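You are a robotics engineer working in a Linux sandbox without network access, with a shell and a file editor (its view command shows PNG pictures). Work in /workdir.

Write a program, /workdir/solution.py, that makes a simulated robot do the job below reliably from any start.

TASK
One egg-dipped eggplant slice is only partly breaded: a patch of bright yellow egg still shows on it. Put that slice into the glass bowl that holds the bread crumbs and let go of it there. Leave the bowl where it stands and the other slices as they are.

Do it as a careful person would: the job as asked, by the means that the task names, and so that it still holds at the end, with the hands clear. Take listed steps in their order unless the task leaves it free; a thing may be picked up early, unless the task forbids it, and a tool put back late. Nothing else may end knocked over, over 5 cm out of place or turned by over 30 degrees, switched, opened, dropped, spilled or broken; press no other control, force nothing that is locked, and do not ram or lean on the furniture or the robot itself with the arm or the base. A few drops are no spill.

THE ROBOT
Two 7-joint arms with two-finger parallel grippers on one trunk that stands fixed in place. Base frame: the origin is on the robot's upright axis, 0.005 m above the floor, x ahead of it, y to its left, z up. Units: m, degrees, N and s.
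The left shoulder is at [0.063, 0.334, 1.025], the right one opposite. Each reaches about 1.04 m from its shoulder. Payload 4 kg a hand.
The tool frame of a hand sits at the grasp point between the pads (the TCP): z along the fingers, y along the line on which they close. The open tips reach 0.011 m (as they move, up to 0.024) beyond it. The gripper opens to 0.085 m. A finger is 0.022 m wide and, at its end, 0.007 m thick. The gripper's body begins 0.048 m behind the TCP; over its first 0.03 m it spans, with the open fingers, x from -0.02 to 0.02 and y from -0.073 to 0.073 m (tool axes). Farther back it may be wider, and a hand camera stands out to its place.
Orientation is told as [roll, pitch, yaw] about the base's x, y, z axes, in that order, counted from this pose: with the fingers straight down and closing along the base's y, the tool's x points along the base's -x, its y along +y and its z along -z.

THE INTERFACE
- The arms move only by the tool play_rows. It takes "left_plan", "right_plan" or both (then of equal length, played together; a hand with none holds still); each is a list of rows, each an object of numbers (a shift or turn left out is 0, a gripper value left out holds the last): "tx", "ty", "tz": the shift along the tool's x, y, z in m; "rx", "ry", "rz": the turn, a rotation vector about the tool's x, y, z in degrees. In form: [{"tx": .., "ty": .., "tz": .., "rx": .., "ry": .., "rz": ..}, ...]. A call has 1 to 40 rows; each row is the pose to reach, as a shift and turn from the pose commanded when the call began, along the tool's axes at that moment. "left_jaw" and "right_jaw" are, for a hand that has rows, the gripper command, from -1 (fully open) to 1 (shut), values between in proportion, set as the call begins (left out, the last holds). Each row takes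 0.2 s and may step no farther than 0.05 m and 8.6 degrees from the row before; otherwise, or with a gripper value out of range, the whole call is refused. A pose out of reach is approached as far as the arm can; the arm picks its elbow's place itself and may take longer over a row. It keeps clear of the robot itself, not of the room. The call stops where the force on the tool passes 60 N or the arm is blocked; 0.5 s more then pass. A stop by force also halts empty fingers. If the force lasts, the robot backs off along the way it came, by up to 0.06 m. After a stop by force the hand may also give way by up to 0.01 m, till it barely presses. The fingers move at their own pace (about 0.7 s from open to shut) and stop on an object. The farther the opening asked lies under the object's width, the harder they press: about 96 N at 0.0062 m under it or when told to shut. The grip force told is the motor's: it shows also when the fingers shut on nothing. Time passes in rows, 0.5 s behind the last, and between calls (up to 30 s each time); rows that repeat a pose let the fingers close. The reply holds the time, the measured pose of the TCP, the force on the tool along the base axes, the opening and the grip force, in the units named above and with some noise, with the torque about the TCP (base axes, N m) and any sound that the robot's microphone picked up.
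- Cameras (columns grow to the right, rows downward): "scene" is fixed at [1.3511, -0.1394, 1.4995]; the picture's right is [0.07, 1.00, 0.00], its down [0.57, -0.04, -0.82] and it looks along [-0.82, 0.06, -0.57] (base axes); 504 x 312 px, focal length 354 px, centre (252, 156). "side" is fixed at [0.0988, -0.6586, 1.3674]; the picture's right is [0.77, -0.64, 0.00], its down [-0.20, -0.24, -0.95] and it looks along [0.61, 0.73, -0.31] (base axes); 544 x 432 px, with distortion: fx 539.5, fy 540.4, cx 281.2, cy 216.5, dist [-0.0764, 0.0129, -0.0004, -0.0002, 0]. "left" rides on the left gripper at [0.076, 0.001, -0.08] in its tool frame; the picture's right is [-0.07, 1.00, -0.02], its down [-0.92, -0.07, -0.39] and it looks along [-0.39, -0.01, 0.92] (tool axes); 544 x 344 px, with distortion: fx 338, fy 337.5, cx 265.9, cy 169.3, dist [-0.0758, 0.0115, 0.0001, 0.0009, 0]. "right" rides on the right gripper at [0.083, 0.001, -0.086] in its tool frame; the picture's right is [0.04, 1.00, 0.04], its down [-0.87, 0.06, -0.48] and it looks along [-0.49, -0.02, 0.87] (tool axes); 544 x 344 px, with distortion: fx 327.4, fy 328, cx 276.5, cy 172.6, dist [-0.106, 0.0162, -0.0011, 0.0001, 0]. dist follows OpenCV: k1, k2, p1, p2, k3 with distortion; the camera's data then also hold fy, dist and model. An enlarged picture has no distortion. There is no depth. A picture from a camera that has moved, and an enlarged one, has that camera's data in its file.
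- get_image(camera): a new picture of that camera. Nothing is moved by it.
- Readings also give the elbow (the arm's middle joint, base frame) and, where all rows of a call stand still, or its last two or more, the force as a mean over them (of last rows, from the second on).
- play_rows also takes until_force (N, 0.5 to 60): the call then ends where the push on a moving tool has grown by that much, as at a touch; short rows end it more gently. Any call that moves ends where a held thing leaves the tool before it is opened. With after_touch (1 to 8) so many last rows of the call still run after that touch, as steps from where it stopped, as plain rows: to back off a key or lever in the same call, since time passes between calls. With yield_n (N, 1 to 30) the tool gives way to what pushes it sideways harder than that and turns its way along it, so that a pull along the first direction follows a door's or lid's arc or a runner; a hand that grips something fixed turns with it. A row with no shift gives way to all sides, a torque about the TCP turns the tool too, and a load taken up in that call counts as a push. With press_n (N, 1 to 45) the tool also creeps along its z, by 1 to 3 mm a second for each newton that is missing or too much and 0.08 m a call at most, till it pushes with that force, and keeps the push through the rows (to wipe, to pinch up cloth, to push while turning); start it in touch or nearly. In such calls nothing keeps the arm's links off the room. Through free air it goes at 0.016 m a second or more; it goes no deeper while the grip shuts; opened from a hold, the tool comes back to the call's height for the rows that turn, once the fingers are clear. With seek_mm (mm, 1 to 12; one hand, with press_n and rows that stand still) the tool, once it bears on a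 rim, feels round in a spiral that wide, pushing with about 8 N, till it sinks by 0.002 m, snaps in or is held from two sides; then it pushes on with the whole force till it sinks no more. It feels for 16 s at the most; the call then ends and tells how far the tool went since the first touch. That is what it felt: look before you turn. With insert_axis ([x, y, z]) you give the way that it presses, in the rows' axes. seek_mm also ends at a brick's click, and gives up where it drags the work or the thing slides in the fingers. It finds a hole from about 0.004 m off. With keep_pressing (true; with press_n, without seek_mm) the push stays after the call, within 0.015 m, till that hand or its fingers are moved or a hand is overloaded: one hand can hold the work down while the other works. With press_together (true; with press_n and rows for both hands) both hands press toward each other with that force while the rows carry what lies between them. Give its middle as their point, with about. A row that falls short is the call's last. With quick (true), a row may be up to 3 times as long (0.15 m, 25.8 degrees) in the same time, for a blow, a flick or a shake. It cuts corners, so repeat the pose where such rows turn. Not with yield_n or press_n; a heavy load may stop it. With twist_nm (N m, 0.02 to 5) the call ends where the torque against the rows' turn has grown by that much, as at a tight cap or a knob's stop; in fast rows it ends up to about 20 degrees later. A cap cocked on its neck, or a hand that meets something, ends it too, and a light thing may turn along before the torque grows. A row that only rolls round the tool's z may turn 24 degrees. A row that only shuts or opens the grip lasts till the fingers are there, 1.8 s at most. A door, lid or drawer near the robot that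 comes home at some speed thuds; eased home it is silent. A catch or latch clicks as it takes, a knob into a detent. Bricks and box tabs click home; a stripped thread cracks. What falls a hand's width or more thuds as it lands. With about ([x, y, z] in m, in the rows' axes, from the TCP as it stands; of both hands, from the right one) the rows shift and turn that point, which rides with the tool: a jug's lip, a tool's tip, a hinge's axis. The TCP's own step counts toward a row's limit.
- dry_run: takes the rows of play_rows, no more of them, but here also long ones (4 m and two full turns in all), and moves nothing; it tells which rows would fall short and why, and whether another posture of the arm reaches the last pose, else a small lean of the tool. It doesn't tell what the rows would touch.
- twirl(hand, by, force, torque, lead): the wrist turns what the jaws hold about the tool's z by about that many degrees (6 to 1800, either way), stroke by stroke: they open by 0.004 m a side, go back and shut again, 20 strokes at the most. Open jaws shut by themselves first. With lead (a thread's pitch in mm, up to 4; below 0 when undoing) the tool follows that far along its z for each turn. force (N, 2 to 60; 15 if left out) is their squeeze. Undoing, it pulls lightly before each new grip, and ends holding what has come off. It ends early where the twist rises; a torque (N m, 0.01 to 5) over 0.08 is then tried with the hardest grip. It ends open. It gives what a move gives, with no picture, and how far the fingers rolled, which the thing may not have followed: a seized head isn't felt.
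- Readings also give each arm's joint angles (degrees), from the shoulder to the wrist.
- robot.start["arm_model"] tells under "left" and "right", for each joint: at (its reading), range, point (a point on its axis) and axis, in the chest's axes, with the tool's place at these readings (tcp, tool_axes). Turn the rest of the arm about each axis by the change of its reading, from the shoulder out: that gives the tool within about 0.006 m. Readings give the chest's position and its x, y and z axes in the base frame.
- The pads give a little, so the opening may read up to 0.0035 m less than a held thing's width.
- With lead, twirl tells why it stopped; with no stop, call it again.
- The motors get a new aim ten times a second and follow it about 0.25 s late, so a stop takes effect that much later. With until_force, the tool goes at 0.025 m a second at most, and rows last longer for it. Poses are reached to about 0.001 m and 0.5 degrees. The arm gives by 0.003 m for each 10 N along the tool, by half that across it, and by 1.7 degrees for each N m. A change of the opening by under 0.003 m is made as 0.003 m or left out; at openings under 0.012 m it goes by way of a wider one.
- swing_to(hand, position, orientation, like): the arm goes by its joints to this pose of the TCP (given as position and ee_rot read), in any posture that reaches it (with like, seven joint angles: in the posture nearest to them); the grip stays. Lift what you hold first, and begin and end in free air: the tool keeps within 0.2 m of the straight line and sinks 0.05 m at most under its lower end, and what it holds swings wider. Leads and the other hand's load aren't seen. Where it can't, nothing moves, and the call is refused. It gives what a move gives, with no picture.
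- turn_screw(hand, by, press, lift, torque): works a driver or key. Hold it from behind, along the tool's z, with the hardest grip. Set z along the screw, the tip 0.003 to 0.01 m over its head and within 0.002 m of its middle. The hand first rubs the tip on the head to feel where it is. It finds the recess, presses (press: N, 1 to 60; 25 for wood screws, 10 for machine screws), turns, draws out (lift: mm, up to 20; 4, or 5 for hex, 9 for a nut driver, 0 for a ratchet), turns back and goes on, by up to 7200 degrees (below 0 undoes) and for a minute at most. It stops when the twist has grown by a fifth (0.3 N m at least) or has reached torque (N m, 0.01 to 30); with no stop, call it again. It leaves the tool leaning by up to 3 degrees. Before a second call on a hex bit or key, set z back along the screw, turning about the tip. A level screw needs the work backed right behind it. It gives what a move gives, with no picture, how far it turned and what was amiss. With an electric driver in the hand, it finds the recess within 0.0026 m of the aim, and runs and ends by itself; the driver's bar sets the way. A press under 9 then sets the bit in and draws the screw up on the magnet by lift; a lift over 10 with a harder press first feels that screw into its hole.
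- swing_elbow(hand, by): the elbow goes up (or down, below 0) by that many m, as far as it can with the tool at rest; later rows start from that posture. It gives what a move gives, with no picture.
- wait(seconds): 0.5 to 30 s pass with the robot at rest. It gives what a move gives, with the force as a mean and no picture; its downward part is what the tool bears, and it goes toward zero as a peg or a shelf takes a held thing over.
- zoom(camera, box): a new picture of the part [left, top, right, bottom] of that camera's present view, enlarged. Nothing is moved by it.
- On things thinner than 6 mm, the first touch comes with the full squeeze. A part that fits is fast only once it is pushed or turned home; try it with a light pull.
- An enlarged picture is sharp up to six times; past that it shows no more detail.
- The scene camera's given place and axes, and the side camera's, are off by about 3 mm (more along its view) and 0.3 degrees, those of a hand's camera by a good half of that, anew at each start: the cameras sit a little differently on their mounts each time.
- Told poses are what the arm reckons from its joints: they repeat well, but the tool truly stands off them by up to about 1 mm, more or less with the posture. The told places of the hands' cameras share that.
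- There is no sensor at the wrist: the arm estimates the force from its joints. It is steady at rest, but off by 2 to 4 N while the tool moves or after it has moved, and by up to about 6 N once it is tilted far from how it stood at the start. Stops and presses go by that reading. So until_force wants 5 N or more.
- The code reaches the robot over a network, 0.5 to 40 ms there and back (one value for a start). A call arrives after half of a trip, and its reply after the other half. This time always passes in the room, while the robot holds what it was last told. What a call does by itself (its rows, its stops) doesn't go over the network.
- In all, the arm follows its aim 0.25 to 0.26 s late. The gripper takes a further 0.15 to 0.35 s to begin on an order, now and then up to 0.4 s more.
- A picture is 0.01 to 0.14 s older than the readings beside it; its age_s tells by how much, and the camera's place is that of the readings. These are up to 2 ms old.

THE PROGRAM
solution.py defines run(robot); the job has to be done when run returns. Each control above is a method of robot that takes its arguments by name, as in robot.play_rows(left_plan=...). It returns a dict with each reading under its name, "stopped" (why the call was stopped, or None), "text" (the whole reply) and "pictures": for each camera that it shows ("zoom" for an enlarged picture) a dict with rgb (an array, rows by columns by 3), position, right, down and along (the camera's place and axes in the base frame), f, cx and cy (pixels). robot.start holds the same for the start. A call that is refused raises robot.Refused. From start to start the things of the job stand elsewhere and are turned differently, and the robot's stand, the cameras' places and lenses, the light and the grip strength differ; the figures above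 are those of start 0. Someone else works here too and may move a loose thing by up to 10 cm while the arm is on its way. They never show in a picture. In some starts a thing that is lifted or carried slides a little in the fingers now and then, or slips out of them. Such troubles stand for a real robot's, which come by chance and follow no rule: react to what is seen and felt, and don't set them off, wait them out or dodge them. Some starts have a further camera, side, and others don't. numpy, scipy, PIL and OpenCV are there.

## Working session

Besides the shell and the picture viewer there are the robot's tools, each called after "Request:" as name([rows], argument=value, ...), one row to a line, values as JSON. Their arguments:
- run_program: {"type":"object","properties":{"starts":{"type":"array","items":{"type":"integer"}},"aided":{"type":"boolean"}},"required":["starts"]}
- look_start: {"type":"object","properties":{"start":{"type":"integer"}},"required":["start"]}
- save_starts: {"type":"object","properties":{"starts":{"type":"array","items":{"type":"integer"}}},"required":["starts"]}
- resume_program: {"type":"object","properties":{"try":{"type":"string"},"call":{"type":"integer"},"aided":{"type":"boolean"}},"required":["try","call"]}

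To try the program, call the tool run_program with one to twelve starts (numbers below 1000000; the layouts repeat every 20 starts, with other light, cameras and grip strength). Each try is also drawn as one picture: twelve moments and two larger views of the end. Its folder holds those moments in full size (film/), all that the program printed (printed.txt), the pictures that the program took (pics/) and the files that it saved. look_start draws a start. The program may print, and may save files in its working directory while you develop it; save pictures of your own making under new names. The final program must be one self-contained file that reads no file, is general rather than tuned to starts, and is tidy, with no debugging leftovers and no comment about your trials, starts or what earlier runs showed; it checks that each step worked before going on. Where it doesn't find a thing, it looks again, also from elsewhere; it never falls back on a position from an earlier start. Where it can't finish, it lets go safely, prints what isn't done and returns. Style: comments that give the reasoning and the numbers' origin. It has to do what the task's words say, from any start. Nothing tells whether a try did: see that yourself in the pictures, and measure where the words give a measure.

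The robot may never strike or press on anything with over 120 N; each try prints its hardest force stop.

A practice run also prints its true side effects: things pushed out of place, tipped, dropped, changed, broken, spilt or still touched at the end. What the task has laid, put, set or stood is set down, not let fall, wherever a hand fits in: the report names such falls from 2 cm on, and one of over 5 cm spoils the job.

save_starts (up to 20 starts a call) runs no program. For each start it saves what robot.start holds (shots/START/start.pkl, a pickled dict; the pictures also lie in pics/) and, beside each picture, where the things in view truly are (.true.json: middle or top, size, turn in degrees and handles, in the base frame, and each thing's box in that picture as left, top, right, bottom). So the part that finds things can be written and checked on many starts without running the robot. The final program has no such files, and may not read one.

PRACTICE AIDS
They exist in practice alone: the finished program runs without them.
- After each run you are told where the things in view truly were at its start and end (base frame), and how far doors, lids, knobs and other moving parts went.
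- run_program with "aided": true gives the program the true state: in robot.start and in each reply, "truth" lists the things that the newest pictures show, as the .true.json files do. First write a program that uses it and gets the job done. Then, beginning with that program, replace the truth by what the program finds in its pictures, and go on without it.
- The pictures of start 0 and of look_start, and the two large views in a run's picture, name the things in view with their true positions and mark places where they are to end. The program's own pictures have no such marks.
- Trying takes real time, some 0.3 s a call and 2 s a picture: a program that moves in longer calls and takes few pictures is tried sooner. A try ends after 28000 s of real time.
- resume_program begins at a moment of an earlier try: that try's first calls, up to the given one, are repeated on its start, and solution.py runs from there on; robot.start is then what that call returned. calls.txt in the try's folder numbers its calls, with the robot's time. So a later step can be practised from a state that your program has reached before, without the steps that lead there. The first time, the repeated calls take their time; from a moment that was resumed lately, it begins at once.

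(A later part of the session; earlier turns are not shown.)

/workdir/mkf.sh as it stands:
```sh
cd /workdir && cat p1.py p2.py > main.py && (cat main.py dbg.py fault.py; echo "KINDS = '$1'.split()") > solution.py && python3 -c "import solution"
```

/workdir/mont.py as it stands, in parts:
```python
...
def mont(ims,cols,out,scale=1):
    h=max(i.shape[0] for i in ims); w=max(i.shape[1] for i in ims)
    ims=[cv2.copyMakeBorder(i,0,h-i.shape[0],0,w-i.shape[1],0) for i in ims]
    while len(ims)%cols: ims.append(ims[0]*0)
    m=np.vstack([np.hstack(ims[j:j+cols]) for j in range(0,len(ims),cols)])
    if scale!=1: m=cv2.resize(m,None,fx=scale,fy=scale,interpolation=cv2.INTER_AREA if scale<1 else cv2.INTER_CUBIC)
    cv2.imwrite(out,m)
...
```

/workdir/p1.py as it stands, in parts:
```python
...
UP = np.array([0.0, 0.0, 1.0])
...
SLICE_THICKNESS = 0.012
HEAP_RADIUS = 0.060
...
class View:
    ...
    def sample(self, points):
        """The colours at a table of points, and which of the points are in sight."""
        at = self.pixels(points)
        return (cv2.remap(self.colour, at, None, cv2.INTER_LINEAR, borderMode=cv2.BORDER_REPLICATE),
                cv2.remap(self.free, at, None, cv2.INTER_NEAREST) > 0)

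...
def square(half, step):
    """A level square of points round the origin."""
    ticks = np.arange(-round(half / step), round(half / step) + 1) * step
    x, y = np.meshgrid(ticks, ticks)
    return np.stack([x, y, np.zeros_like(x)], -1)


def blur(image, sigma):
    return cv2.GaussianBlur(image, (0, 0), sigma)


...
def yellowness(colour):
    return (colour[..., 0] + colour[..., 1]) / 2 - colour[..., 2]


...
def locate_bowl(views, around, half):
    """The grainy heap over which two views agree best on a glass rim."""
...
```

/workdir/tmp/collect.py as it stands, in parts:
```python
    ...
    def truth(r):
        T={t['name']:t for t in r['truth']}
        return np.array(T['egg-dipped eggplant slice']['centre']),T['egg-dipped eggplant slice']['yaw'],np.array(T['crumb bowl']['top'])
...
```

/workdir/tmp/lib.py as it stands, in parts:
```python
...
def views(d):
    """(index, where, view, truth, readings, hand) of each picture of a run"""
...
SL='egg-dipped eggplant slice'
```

```bash
cd /workdir && sh mkf.sh "lift carry carry carry"
```

```text
(no output)
```

Request:
run_program(starts=[8,9,10,11,12,13,14,15,16,17], aided=true)

```text
start 8: the program ran to its end; ended at 79 s after 38 calls; force stops 0; side effects: dipped slice was dropped, not set down; egg-dipped eggplant slice was let fall 7 cm into its place; picture: runs/020_start8/film.png
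truly, at the start (base frame, m): egg-dipped eggplant slice middle [0.829, 0.142, 0.929], turned 76.0 degrees; crumb bowl top [0.807, -0.02, 0.909], turned -85.0 degrees
truly, at the end (base frame, m): egg-dipped eggplant slice middle [0.816, -0.001, 0.928], turned 78.0 degrees; crumb bowl top [0.807, -0.02, 0.909], turned -85.0 degrees; glass crumb bowl middle [0.807, -0.02, 0.939], turned -85.0 degrees; raw eggplant slice middle [0.94, 0.155, 0.928], turned 14.0 degrees; pepper mill middle [1.002, -0.164, 0.994], turned 175.0 degrees; raw eggplant slice middle [0.901, -0.319, 0.94], turned 106.0 degrees; raw eggplant slice middle [0.904, -0.315, 0.928], turned 56.0 degrees; raw eggplant slice middle [0.903, -0.317, 0.916], turned 6.0 degrees; white slice plate middle [0.903, -0.318, 0.914], turned 6.0 degrees; wooden cutting board middle [0.982, 0.23, 0.913], turned 6.0 degrees; brown jar cap middle [1.089, 0.105, 1.031], turned 10.0 degrees; glass egg bowl middle [1.017, 0.012, 0.939], turned 6.0 degrees; breaded eggplant slice middle [0.782, 0.428, 0.914], turned 17.0 degrees; garlic powder jar middle [1.089, 0.105, 0.97], turned 10.0 degrees
truly, parts that move: far cart drawer slides from 0 (shut) to 280 (open) mm: 0 at the start, 0 to 0 on the way, 0 at the end; foil seal turns from 0 (shut) to 150 (open) degrees: 12 at the start, 12 to 12 on the way, 12 at the end
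FAULT carry [0.033 0.072 0.   ] 0.68
 survey [0.829 0.139 0.941] normal [0. 0. 1.] bowl [ 0.807 -0.02   0.932]
Looking again: the slice slipped out of the fingers.
Done: the partly breaded slice lies in the bowl of crumbs.
cpu 2

start 9: the program ran to its end; ended at 79 s after 38 calls; force stops 0; side effects: none; picture: runs/020_start9/film.png
truly, at the start (base frame, m): egg-dipped eggplant slice middle [0.843, 0.053, 0.933], turned 66.0 degrees; crumb bowl top [0.808, -0.097, 0.913], turned -91.0 degrees
truly, at the end (base frame, m): egg-dipped eggplant slice middle [0.832, -0.028, 0.984], turned 67.0 degrees; crumb bowl top [0.808, -0.097, 0.913], turned -91.0 degrees; glass crumb bowl middle [0.808, -0.097, 0.943], turned -91.0 degrees; can of tomatoes middle [0.939, -0.265, 0.963], turned -92.0 degrees; raw eggplant slice middle [0.955, 0.045, 0.932], turned 4.0 degrees; breaded eggplant slice middle [0.839, 0.344, 0.918], turned -4.0 degrees; glass egg bowl middle [1.012, -0.105, 0.943], turned -4.0 degrees; wooden cutting board middle [1.009, 0.111, 0.918], turned -4.0 degrees; raw eggplant slice middle [0.839, -0.41, 0.944], turned 96.0 degrees; raw eggplant slice middle [0.843, -0.407, 0.932], turned 46.0 degrees; breaded eggplant slice middle [0.924, 0.334, 0.917], turned -4.0 degrees; raw eggplant slice middle [0.842, -0.409, 0.92], turned -4.0 degrees; white slice plate middle [0.841, -0.409, 0.918], turned -4.0 degrees
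truly, parts that move: far cart drawer slides from 0 (shut) to 280 (open) mm: 0 at the start, 0 to 0 on the way, 0 at the end; egg carton lid turns from 0 (shut) to 150 (open) degrees: -0 at the start, -0 to -0 on the way, -0 at the end
FAULT carry [ 0.03  -0.033  0.   ] 0.52
 survey [0.841 0.052 0.946] normal [0. 0. 1.] bowl [ 0.809 -0.095  0.934]
Looking again: the slice slipped out of the fingers.
Done: the partly breaded slice lies in the bowl of crumbs.
cpu 2

start 10: the program ran to its end; ended at 121 s after 63 calls; force stops 0; side effects: none; picture: runs/020_start10/film.png
truly, at the start (base frame, m): egg-dipped eggplant slice middle [0.837, -0.005, 0.922], turned 61.0 degrees; crumb bowl top [0.804, -0.187, 0.901], turned 3.0 degrees
truly, at the end (base frame, m): egg-dipped eggplant slice middle [0.812, -0.192, 0.923], turned 87.0 degrees; crumb bowl top [0.804, -0.187, 0.901], turned 3.0 degrees; glass crumb bowl middle [0.804, -0.187, 0.932], turned 3.0 degrees; breaded eggplant slice middle [0.838, 0.276, 0.907], turned -5.0 degrees; raw eggplant slice middle [0.948, -0.021, 0.921], turned -1.0 degrees; breaded eggplant slice middle [0.924, 0.265, 0.906], turned -5.0 degrees; wooden cutting board middle [1.007, 0.041, 0.906], turned -9.0 degrees; glass egg bowl middle [1.005, -0.179, 0.932], turned -5.0 degrees; brown jar cap middle [1.093, -0.1, 1.024], turned -1.0 degrees; breaded eggplant slice middle [0.86, 0.367, 0.906], turned -5.0 degrees; breaded eggplant slice middle [1.009, 0.255, 0.907], turned -5.0 degrees; foil-lined baking pan middle [0.981, 0.313, 0.911], turned -6.0 degrees
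truly, parts that move: far cart drawer slides from 0 (shut) to 280 (open) mm: 0 at the start, 0 to 0 on the way, 0 at the end; foil seal turns from 0 (shut) to 150 (open) degrees: 12 at the start, 12 to 12 on the way, 12 at the end
FAULT carry [ 0.01  -0.095  0.   ] 0.32
 survey [ 0.839 -0.007  0.928] normal [0. 0. 1.] bowl [ 0.803 -0.187  0.916]
Looking again: the slice slipped out of the fingers.
 survey [ 0.832 -0.069  0.921] normal [-0.05 -0.39  0.92] bowl [ 0.803 -0.187  0.917]
Done: the partly breaded slice lies in the bowl of crumbs.
cpu 3

start 11: the program ran to its end; ended at 308 s after 164 calls; force stops 0; side effects: dipped slice was dropped, not set down; egg-dipped eggplant slice was let fall 7 cm into its place; picture: runs/020_start11/film.png
truly, at the start (base frame, m): egg-dipped eggplant slice middle [0.872, 0.173, 0.932], turned 75.0 degrees; crumb bowl top [0.861, -0.052, 0.912], turned 106.0 degrees
truly, at the end (base frame, m): egg-dipped eggplant slice middle [0.879, 0.069, 0.913], turned 67.0 degrees; crumb bowl top [0.86, -0.069, 0.912], turned 112.0 degrees; glass crumb bowl middle [0.86, -0.069, 0.942], turned 112.0 degrees; raw eggplant slice middle [0.935, -0.289, 0.943], turned 105.0 degrees; raw eggplant slice middle [0.938, -0.285, 0.931], turned 55.0 degrees; raw eggplant slice middle [0.984, 0.184, 0.931], turned 13.0 degrees; dish soap middle [1.058, -0.16, 1.019], turned -163.0 degrees; raw eggplant slice middle [0.937, -0.287, 0.919], turned 5.0 degrees; white slice plate middle [0.936, -0.287, 0.917], turned 5.0 degrees; glass egg bowl middle [1.058, 0.039, 0.942], turned 5.0 degrees; brown jar cap middle [1.131, 0.132, 1.034], turned 9.0 degrees; wooden cutting board middle [1.027, 0.258, 0.917], turned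 5.0 degrees
truly, parts that move: far cart drawer slides from 0 (shut) to 280 (open) mm: 52.5 at the start, 52.5 to 52.5 on the way, 52.5 at the end; foil seal turns from 0 (shut) to 150 (open) degrees: 12 at the start, 12 to 12 on the way, 12 at the end
FAULT carry [-0.006  0.071  0.   ] 0.46
 survey [0.877 0.176 0.931] normal [0. 0. 1.] bowl [ 0.864 -0.053  0.924]
Looking again: the slice slipped out of the fingers.
 survey [0.878 0.078 0.909] normal [0. 0. 1.] bowl [ 0.859 -0.053  0.931]
Looking again: the slice slipped out of the fingers.
 survey [0.868 0.053 0.95 ] normal [-0.34  0.29  0.9 ] bowl [ 0.859 -0.053  0.931]
Looking again: the slice isn't where it was.
 survey [0.881 0.077 0.911] normal [-0.59 -0.07  0.81] bowl [ 0.859 -0.053  0.931]
Looking again: the fingers met something before they were down.
 survey [0.884 0.073 0.913] normal [0.   0.12 0.99] bowl [ 0.857 -0.068  0.931]
Looking again: the fingers got no hold on the slice.
 survey [0.882 0.07  0.913] normal [0.   0.17 0.98] bowl [ 0.857 -0.068  0.931]
Looking again: the fingers got no hold on the slice.
 survey [0.882 0.07  0.913] normal [0.   0.12 0.99] bowl [ 0.857 -0.068  0.931]
Looking again: the fingers met something before they were down.
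 survey [0.882 0.07  0.913] normal [0.   0.17 0.98] bowl [ 0.857 -0.068  0.931]
Not done: the slice wasn't seen in the bowl of crumbs; 7 attempts failed.
cpu 10

start 12: the program ran to its end; ended at 81 s after 39 calls; force stops 0; side effects: dipped slice was dropped, not set down; egg-dipped eggplant slice was let fall 9 cm into its place; picture: runs/020_start12/film.png
truly, at the start (base frame, m): egg-dipped eggplant slice middle [0.884, 0.118, 0.924], turned 68.0 degrees; crumb bowl top [0.885, -0.104, 0.904], turned -81.0 degrees
truly, at the end (base frame, m): egg-dipped eggplant slice middle [0.899, -0.003, 0.905], turned 82.0 degrees; crumb bowl top [0.885, -0.104, 0.904], turned -81.0 degrees; glass crumb bowl middle [0.885, -0.104, 0.934], turned -81.0 degrees; raw eggplant slice middle [0.996, 0.114, 0.923], turned 6.0 degrees; raw eggplant slice middle [0.943, -0.36, 0.935], turned 102.0 degrees; raw eggplant slice middle [0.947, -0.356, 0.923], turned 52.0 degrees; raw eggplant slice middle [0.945, -0.358, 0.911], turned 2.0 degrees
truly, parts that move: far cart drawer slides from 0 (shut) to 280 (open) mm: 0 at the start, 0 to 0 on the way, 0 at the end; egg carton lid turns from 0 (shut) to 150 (open) degrees: -0 at the start, -0 to -0 on the way, -0 at the end
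FAULT carry [-0.015  0.071  0.   ] 0.48
 survey [0.884 0.118 0.931] normal [0. 0. 1.] bowl [ 0.884 -0.103  0.92 ]
Looking again: the slice slipped out of the fingers.
 survey [ 0.9   -0.002  0.905] normal [0.28 0.54 0.8 ] bowl [ 0.884 -0.104  0.919]
Not done: the slice wasn't seen in the bowl of crumbs; no arm can both take the slice where it lies and reach into the bowl.
cpu 3

start 13: the program ran to its end; ended at 128 s after 66 calls; force stops 0; side effects: none; picture: runs/020_start13/film.png
truly, at the start (base frame, m): egg-dipped eggplant slice middle [0.856, 0.017, 0.916], turned 72.0 degrees; crumb bowl top [0.848, -0.135, 0.895], turned -2.0 degrees
truly, at the end (base frame, m): egg-dipped eggplant slice middle [0.862, -0.128, 0.916], turned 109.0 degrees; crumb bowl top [0.848, -0.136, 0.895], turned -2.0 degrees; glass crumb bowl middle [0.848, -0.136, 0.925], turned -2.0 degrees; breaded eggplant slice middle [0.841, 0.31, 0.901], turned 0.0 degrees; raw eggplant slice middle [0.968, 0.022, 0.915], turned 10.0 degrees; pepper mill middle [1.012, -0.29, 0.98], turned -106.0 degrees; wooden cutting board middle [1.014, 0.093, 0.9], turned 2.0 degrees; breaded eggplant slice middle [0.923, 0.307, 0.9], turned 0.0 degrees; glass egg bowl middle [1.041, -0.123, 0.925], turned 0.0 degrees
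truly, parts that move: far cart drawer slides from 0 (shut) to 280 (open) mm: 0 at the start, 0 to 0 on the way, 0 at the end
FAULT carry [-0.021 -0.074  0.   ] 0.29
 survey [0.858 0.017 0.922] normal [0. 0. 1.] bowl [ 0.849 -0.134  0.91 ]
Looking again: the slice slipped out of the fingers.
 survey [ 0.853 -0.019  0.95 ] normal [0.   0.59 0.81] bowl [ 0.849 -0.135  0.911]
Done: the partly breaded slice lies in the bowl of crumbs.
cpu 5

start 14: the program ran to its end; ended at 82 s after 42 calls; force stops 0; side effects: dipped slice was dropped, not set down; egg-dipped eggplant slice was let fall 5 cm into its place; picture: runs/020_start14/film.png
truly, at the start (base frame, m): egg-dipped eggplant slice middle [0.855, 0.011, 0.928], turned 62.0 degrees; crumb bowl top [0.802, -0.221, 0.908], turned 88.0 degrees
truly, at the end (base frame, m): egg-dipped eggplant slice middle [0.815, -0.18, 0.938], turned 85.0 degrees; crumb bowl top [0.802, -0.22, 0.908], turned 88.0 degrees; glass crumb bowl middle [0.802, -0.22, 0.938], turned 88.0 degrees; raw eggplant slice middle [0.837, -0.461, 0.939], turned 94.0 degrees; raw eggplant slice middle [0.841, -0.459, 0.927], turned 44.0 degrees; raw eggplant slice middle [0.839, -0.461, 0.915], turned -6.0 degrees; pepper mill middle [1.008, -0.314, 0.993], turned 114.0 degrees; white slice plate middle [0.839, -0.46, 0.913], turned -6.0 degrees; raw eggplant slice middle [0.967, -0.003, 0.927], turned 0.0 degrees; glass egg bowl middle [1.02, -0.163, 0.938], turned -6.0 degrees; brown jar cap middle [1.109, -0.086, 1.03], turned -2.0 degrees; wooden cutting board middle [1.024, 0.06, 0.913], turned -8.0 degrees
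truly, parts that move: far cart drawer slides from 0 (shut) to 280 (open) mm: 0 at the start, 0 to 0 on the way, 0 at the end; foil seal turns from 0 (shut) to 150 (open) degrees: 12 at the start, 12 to 12 on the way, 12 at the end; egg carton lid turns from 0 (shut) to 150 (open) degrees: -0 at the start, -0 to -0 on the way, -0 at the end
FAULT carry [-0.044  0.004  0.   ] 0.79
 survey [0.855 0.009 0.936] normal [0. 0. 1.] bowl [ 0.801 -0.219  0.925]
Looking again: the slice slipped out of the fingers.
Done: the partly breaded slice lies in the bowl of crumbs.
cpu 2

start 15: the program ran to its end; ended at 78 s after 40 calls; force stops 0; side effects: dipped slice was dropped, not set down; egg-dipped eggplant slice was let fall 7 cm into its place; picture: runs/020_start15/film.png
truly, at the start (base frame, m): egg-dipped eggplant slice middle [0.83, -0.038, 0.933], turned 61.0 degrees; crumb bowl top [0.771, -0.301, 0.912], turned 91.0 degrees; glass crumb bowl middle [0.771, -0.301, 0.942], turned 91.0 degrees
truly, at the end (base frame, m): egg-dipped eggplant slice middle [0.771, -0.291, 0.932], turned 74.0 degrees; crumb bowl top [0.771, -0.301, 0.912], turned 91.0 degrees; glass crumb bowl middle [0.771, -0.301, 0.942], turned 91.0 degrees; breaded eggplant slice middle [0.832, 0.235, 0.918], turned -5.0 degrees; raw eggplant slice middle [0.941, -0.055, 0.932], turned -1.0 degrees; breaded eggplant slice middle [0.914, 0.222, 0.917], turned -6.0 degrees; breaded eggplant slice middle [0.856, 0.335, 0.917], turned -5.0 degrees; glass egg bowl middle [0.986, -0.218, 0.942], turned -6.0 degrees; wooden cutting board middle [1.0, 0.007, 0.917], turned -9.0 degrees; brown jar cap middle [1.075, -0.14, 1.034], turned -2.0 degrees; breaded eggplant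 slice middle [0.995, 0.211, 0.917], turned -5.0 degrees; foil-lined baking pan middle [0.97, 0.275, 0.921], turned -7.0 degrees; breaded eggplant slice middle [0.945, 0.325, 0.917], turned -5.0 degrees; garlic powder jar middle [1.075, -0.14, 0.974], turned -2.0 degrees
truly, parts that move: far cart drawer slides from 0 (shut) to 280 (open) mm: 52.1 at the start, 52.1 to 52.1 on the way, 52.1 at the end; egg carton lid turns from 0 (shut) to 150 (open) degrees: -0 at the start, -0 to -0 on the way, -0 at the end
FAULT carry [-0.096  0.014  0.   ] 0.84
 survey [ 0.832 -0.04   0.933] normal [0. 0. 1.] bowl [ 0.769 -0.307  0.92 ]
Looking again: the slice slipped out of the fingers.
Done: the partly breaded slice lies in the bowl of crumbs.
cpu 2

start 16: the program ran to its end; ended at 123 s after 63 calls; force stops 0; side effects: none; picture: runs/020_start16/film.png
truly, at the start (base frame, m): egg-dipped eggplant slice middle [0.835, 0.132, 0.932], turned 69.0 degrees; crumb bowl top [0.831, -0.13, 0.912], turned -85.0 degrees
truly, at the end (base frame, m): egg-dipped eggplant slice middle [0.849, -0.124, 0.933], turned 97.0 degrees; crumb bowl top [0.834, -0.129, 0.912], turned -85.0 degrees; glass crumb bowl middle [0.834, -0.129, 0.942], turned -85.0 degrees; raw eggplant slice middle [0.948, 0.131, 0.931], turned 7.0 degrees; raw eggplant slice middle [0.911, -0.342, 0.943], turned 105.0 degrees; raw eggplant slice middle [0.915, -0.338, 0.931], turned 55.0 degrees; raw eggplant slice middle [0.913, -0.34, 0.919], turned 5.0 degrees; wooden cutting board middle [0.998, 0.2, 0.916], turned -1.0 degrees; white slice plate middle [0.913, -0.34, 0.917], turned 5.0 degrees; pepper mill middle [1.071, -0.187, 0.997], turned -116.0 degrees; glass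 egg bowl middle [1.036, -0.014, 0.942], turned 5.0 degrees; brown jar cap middle [1.11, 0.078, 1.034], turned 9.0 degrees; breaded eggplant slice middle [0.797, 0.405, 0.917], turned 5.0 degrees
truly, parts that move: far cart drawer slides from 0 (shut) to 280 (open) mm: 0 at the start, 0 to 0 on the way, 0 at the end; foil seal turns from 0 (shut) to 150 (open) degrees: 12 at the start, 12 to 12 on the way, 12 at the end
FAULT carry [0.042 0.087 0.   ] 0.17
 survey [0.833 0.131 0.938] normal [0. 0. 1.] bowl [ 0.832 -0.129  0.925]
Looking again: the slice slipped out of the fingers.
 survey [0.835 0.087 0.938] normal [0. 0. 1.] bowl [ 0.832 -0.129  0.925]
Done: the partly breaded slice lies in the bowl of crumbs.
cpu 3

start 17: the program ran to its end; ended at 82 s after 42 calls; force stops 0; side effects: dipped slice was dropped, not set down; egg-dipped eggplant slice was let fall 6 cm into its place; picture: runs/020_start17/film.png
truly, at the start (base frame, m): egg-dipped eggplant slice middle [0.844, 0.153, 0.929], turned 77.0 degrees; crumb bowl top [0.84, -0.008, 0.908], turned -80.0 degrees
truly, at the end (base frame, m): egg-dipped eggplant slice middle [0.85, 0.085, 0.922], turned 83.0 degrees; crumb bowl top [0.84, -0.008, 0.908], turned -80.0 degrees; glass crumb bowl middle [0.84, -0.008, 0.939], turned -80.0 degrees; raw eggplant slice middle [0.92, -0.307, 0.94], turned 107.0 degrees; raw eggplant slice middle [0.923, -0.303, 0.928], turned 57.0 degrees; raw eggplant slice middle [0.922, -0.305, 0.916], turned 7.0 degrees; white slice plate middle [0.921, -0.305, 0.913], turned 7.0 degrees; can of tomatoes middle [1.05, -0.129, 0.958], turned -179.0 degrees; glass egg bowl middle [1.034, 0.025, 0.939], turned 7.0 degrees; raw eggplant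 slice middle [0.956, 0.167, 0.928], turned 15.0 degrees
truly, parts that move: far cart drawer slides from 0 (shut) to 280 (open) mm: 0 at the start, 0 to 0 on the way, 0 at the end; foil seal turns from 0 (shut) to 150 (open) degrees: 12 at the start, 12 to 12 on the way, 12 at the end
FAULT carry [0.043 0.074 0.   ] 0.29
 survey [0.846 0.154 0.931] normal [0. 0. 1.] bowl [ 0.841 -0.007  0.921]
Looking again: the slice slipped out of the fingers.
 survey [0.844 0.072 0.945] normal [-0.32 -0.53  0.78] bowl [ 0.839 -0.008  0.925]
Not done: the slice wasn't seen in the bowl of crumbs; no arm can both take the slice where it lies and reach into the bowl.
cpu 3
```

```bash
cd /workdir && cat mont.py && cat > tmp/t30.py <<'EOF'
import sys; sys.path.insert(0,'/workdir/tmp')
from lib import *
ims=[]
for s in (9,11,12,17):
    V,_=views(f'runs/020_start{s}')
    S=[v for v in V if v.where[0]=='survey']
    for v in S[2:4]:
        ims.append(v.picture['rgb'][...,::-1]); print(s,v.hand,v.truth.get(SL))
cv2.imwrite('tmp/o.png',np.vstack([np.hstack(ims[i:i+2]) for i in range(0,8,2)]))
EOF
python3 tmp/t30.py
```

```text
import sys,cv2,numpy as np
def mont(ims,cols,out,scale=1):
    h=max(i.shape[0] for i in ims); w=max(i.shape[1] for i in ims)
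    ims=[cv2.copyMakeBorder(i,0,h-i.shape[0],0,w-i.shape[1],0) for i in ims]
    while len(ims)%cols: ims.append(ims[0]*0)
    m=np.vstack([np.hstack(ims[j:j+cols]) for j in range(0,len(ims),cols)])
    if scale!=1: m=cv2.resize(m,None,fx=scale,fy=scale,interpolation=cv2.INTER_AREA if scale<1 else cv2.INTER_CUBIC)
    cv2.imwrite(out,m)
if __name__=='__main__':
    mont([cv2.imread(f) for f in sys.argv[3:]],int(sys.argv[1]),'/workdir/tmp/m.png',float(sys.argv[2]))Traceback (most recent call last):
  File "/workdir/tmp/t30.py", line 9, in <module>
    cv2.imwrite('tmp/o.png',np.vstack([np.hstack(ims[i:i+2]) for i in range(0,8,2)]))
                                       ~~~~~~~~~^^^^^^^^^^^^
    return _nx.concatenate(arrs, 1, dtype=dtype, casting=casting)
           ~~~~~~~~~~~~~~~^^^^^^^^^^^^^^^^^^^^^^^^^^^^^^^^^^^^^^^
ValueError: need at least one array to concatenate
```

View /workdir/tmp/o.png

```text
The path /workdir/tmp/o.png does not exist. Please provide a valid path.
```

```bash
cd /workdir && sed -i "s/v.where\[0\]=='survey'/'survey' in v.where/" tmp/t30.py && python3 tmp/t30.py | cut -c1-300
```

```text
9 left {'name': 'egg-dipped eggplant slice', 'centre': [0.832, -0.028, 0.984], 'size': [0.073, 0.084, 0.012], 'yaw': 67.0, 'tilt': 0, 'foot_top_z': [0.978, 0.99]}
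9 right {'name': 'egg-dipped eggplant slice', 'centre': [0.832, -0.028, 0.984], 'size': [0.073, 0.084, 0.012], 'yaw': 67.0, 'tilt': 0, 'foot_top_z': [0.978, 0.99]}
11 left {'name': 'egg-dipped eggplant slice', 'centre': [0.875, 0.071, 0.913], 'size': [0.073, 0.084, 0.012], 'yaw': 71.0, 'tilt': 0, 'foot_top_z': [0.907, 0.919]}
11 right {'name': 'egg-dipped eggplant slice', 'centre': [0.875, 0.071, 0.913], 'size': [0.073, 0.084, 0.012], 'yaw': 71.0, 'tilt': 0, 'foot_top_z': [0.907, 0.919]}
12 left {'name': 'egg-dipped eggplant slice', 'centre': [0.899, -0.003, 0.905], 'size': [0.073, 0.084, 0.012], 'yaw': 82.0, 'tilt': 0, 'foot_top_z': [0.899, 0.911]}
12 right {'name': 'egg-dipped eggplant slice', 'centre': [0.899, -0.003, 0.905], 'size': [0.073, 0.084, 0.012], 'yaw': 82.0, 'tilt': 0, 'foot_top_z': [0.899, 0.911]}
17 left {'name': 'egg-dipped eggplant slice', 'centre': [0.85, 0.085, 0.922], 'size': [0.073, 0.084, 0.012], 'yaw': 83.0, 'tilt': 20, 'foot_top_z': [0.9, 0.944]}
17 right {'name': 'egg-dipped eggplant slice', 'centre': [0.85, 0.085, 0.922], 'size': [0.073, 0.084, 0.012], 'yaw': 83.0, 'tilt': 20, 'foot_top_z': [0.9, 0.944]}
```

View /workdir/tmp/o.png

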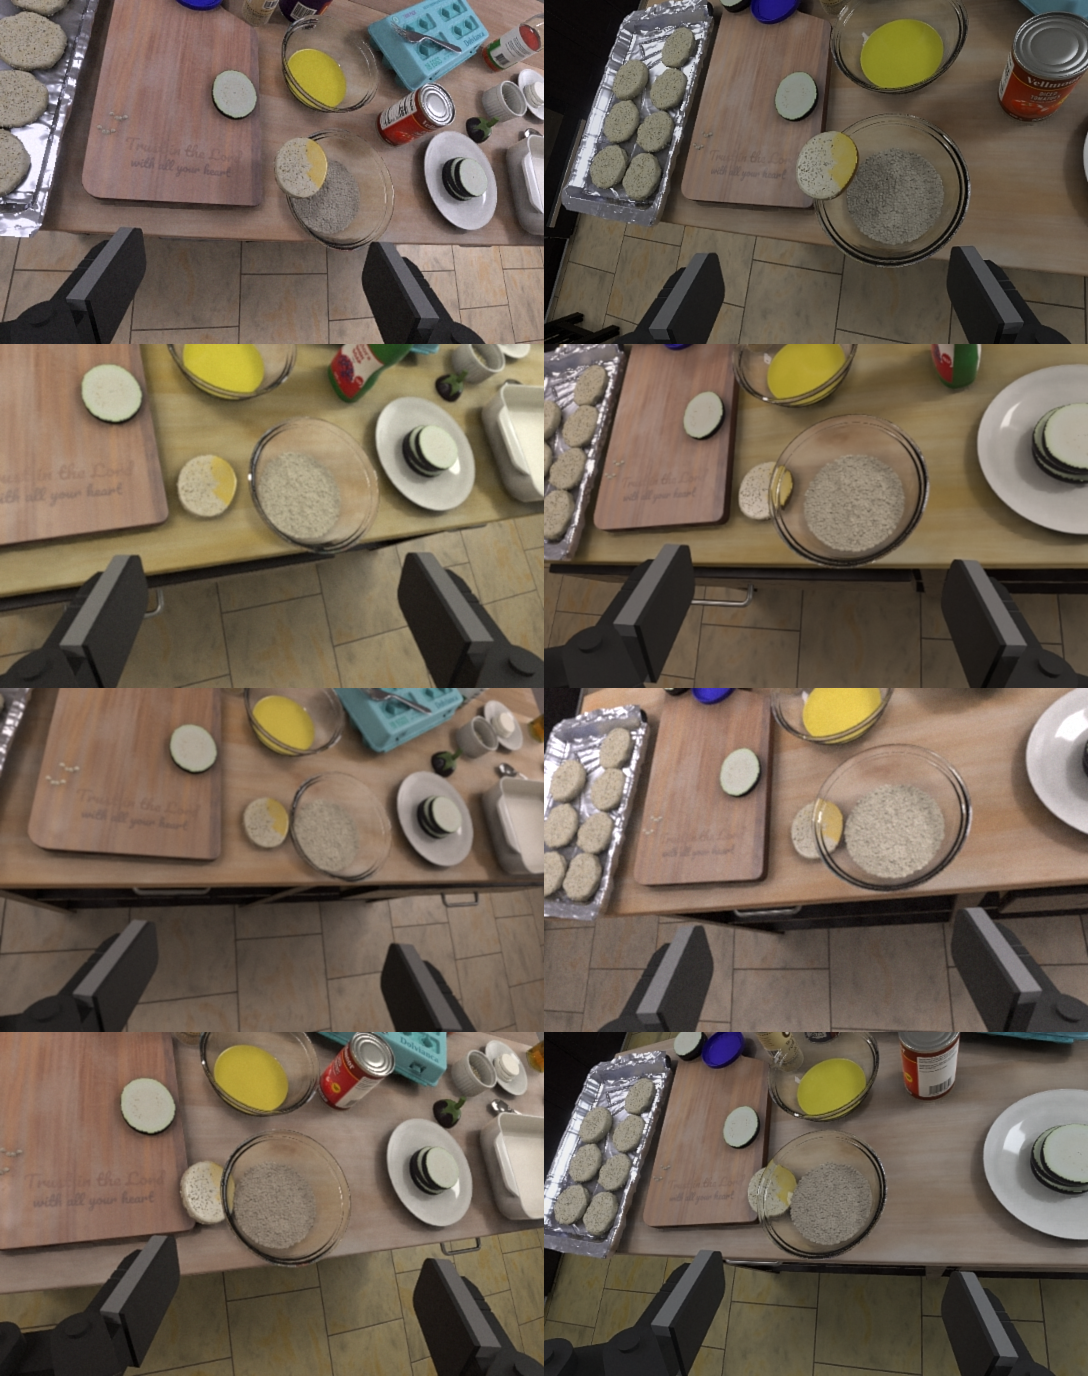

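```bash
cd /workdir && cp p1.py tmp/p1_v18.py && cp p2.py tmp/p2_v18.py && cat > tmp/t31.py <<'EOF'
import sys; sys.path.insert(0,'/workdir/tmp')
from lib import *
def area(vs,bowl):
    offsets=square(HEAP_RADIUS,0.001); egg=True; each=[]
    for view in vs:
        colour,seen=view.sample(bowl.middle+SLICE_THICKNESS*UP+offsets)
        on=seen&(np.linalg.norm(offsets,axis=-1)<HEAP_RADIUS-0.002)
        if on.sum()<4000: return -1,[]
        y=blur(yellowness(colour),2)
        m=on&(y>np.median(y[on])+0.15); each.append(int(ndimage.binary_opening(m,iterations=4).sum()))
        egg=egg&m
    return int(ndimage.binary_opening(egg,iterations=4).sum()),each
for d in sorted(glob.glob('runs/01[789]_*')+glob.glob('runs/020_*')):
    V,_=views(d); S=[v for v in V if 'survey' in v.where]
    b=locate_bowl(S[:2],np.array([.84,0,.92]),.45) or locate_bowl(S[:4],np.array([.84,-.17,.92]),.45)
    print(d[5:],area(S[:2],b),area(S[-2:],b))
EOF
python3 tmp/t31.py
```

```text
017_start51 (0, [0, 0]) (338, [338, 1745])
017_start52 (0, [0, 0]) (0, [0, 1739])
017_start53 (0, [0, 0]) (155, [155, 1623])
017_start54 (0, [0, 0]) (0, [0, 1514])
017_start55 (0, [0, 0]) (0, [0, 0])
017_start56 (0, [0, 0]) (0, [0, 1727])
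017_start57 (0, [0, 0]) (963, [963, 1806])
017_start58 (0, [0, 0]) (0, [0, 1652])
017_start59 (0, [0, 0]) (1139, [1139, 1702])
017_start60 (0, [0, 0]) (373, [373, 1635])
017_start61 (0, [0, 0]) (0, [0, 1656])
017_start63 (0, [0, 0]) (104, [104, 1666])
018_start102 (0, [0, 0]) (0, [0, 1521])
018_start104 (0, [0, 0]) (0, [0, 1642])
018_start105 (0, [0, 0]) (135, [135, 1792])
018_start106 (0, [0, 0]) (0, [0, 1692])
018_start107 (0, [0, 0]) (1534, [1645, 1849])
018_start108 (0, [0, 0]) (773, [773, 1776])
018_start109 (0, [0, 0]) (0, [0, 1675])
018_start110 (0, [0, 0]) (0, [0, 1687])
018_start115 (0, [0, 0]) (0, [162, 444])
018_start134 (0, [0, 0]) (0, [0, 1447])
018_start135 (0, [108, 0]) (0, [196, 579])
018_start55 (0, [0, 0]) (0, [0, 1428])
019_start0 (0, [0, 0]) (443, [494, 1524])
019_start1 (0, [0, 0]) (0, [0, 1525])
019_start2 (0, [0, 0]) (0, [0, 1522])
019_start3 (0, [0, 0]) (0, [162, 1688])
019_start4 (0, [0, 0]) (0, [0, 1668])
019_start5 (0, [0, 0]) (112, [112, 1589])
019_start6 (0, [0, 0]) (0, [0, 1569])
019_start7 (0, [0, 0]) (1544, [1597, 1856])
020_start10 (0, [0, 0]) (0, [0, 1657])
020_start11 (0, [0, 0]) (0, [0, 41])
020_start12 (0, [0, 0]) (0, [0, 0])
020_start13 (0, [0, 0]) (522, [522, 1714])
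020_start14 (0, [0, 0]) (427, [437, 762])
020_start15 (0, [0, 0]) (0, [643, 513])
020_start16 (0, [0, 0]) (0, [0, 1615])
020_start17 (0, [0, 0]) (0, [0, 341])
020_start8 (0, [0, 0]) (711, [799, 947])
020_start9 (0, [0, 0]) (0, [1328, 261])
```

```bash
cd /workdir && cat > tmp/t32.py <<'EOF'
import sys; sys.path.insert(0,'/workdir/tmp')
from lib import *
ims=[]
for d in ('018_start106','018_start115','018_start135'):
    V,_=views('runs/'+d); S=[v for v in V if 'survey' in v.where]
    ims+=[v.picture['rgb'][...,::-1] for v in S[-2:]]
mont(ims,2,'tmp/o.png')
EOF
python3 tmp/t32.py
```

```text
(no output)
```

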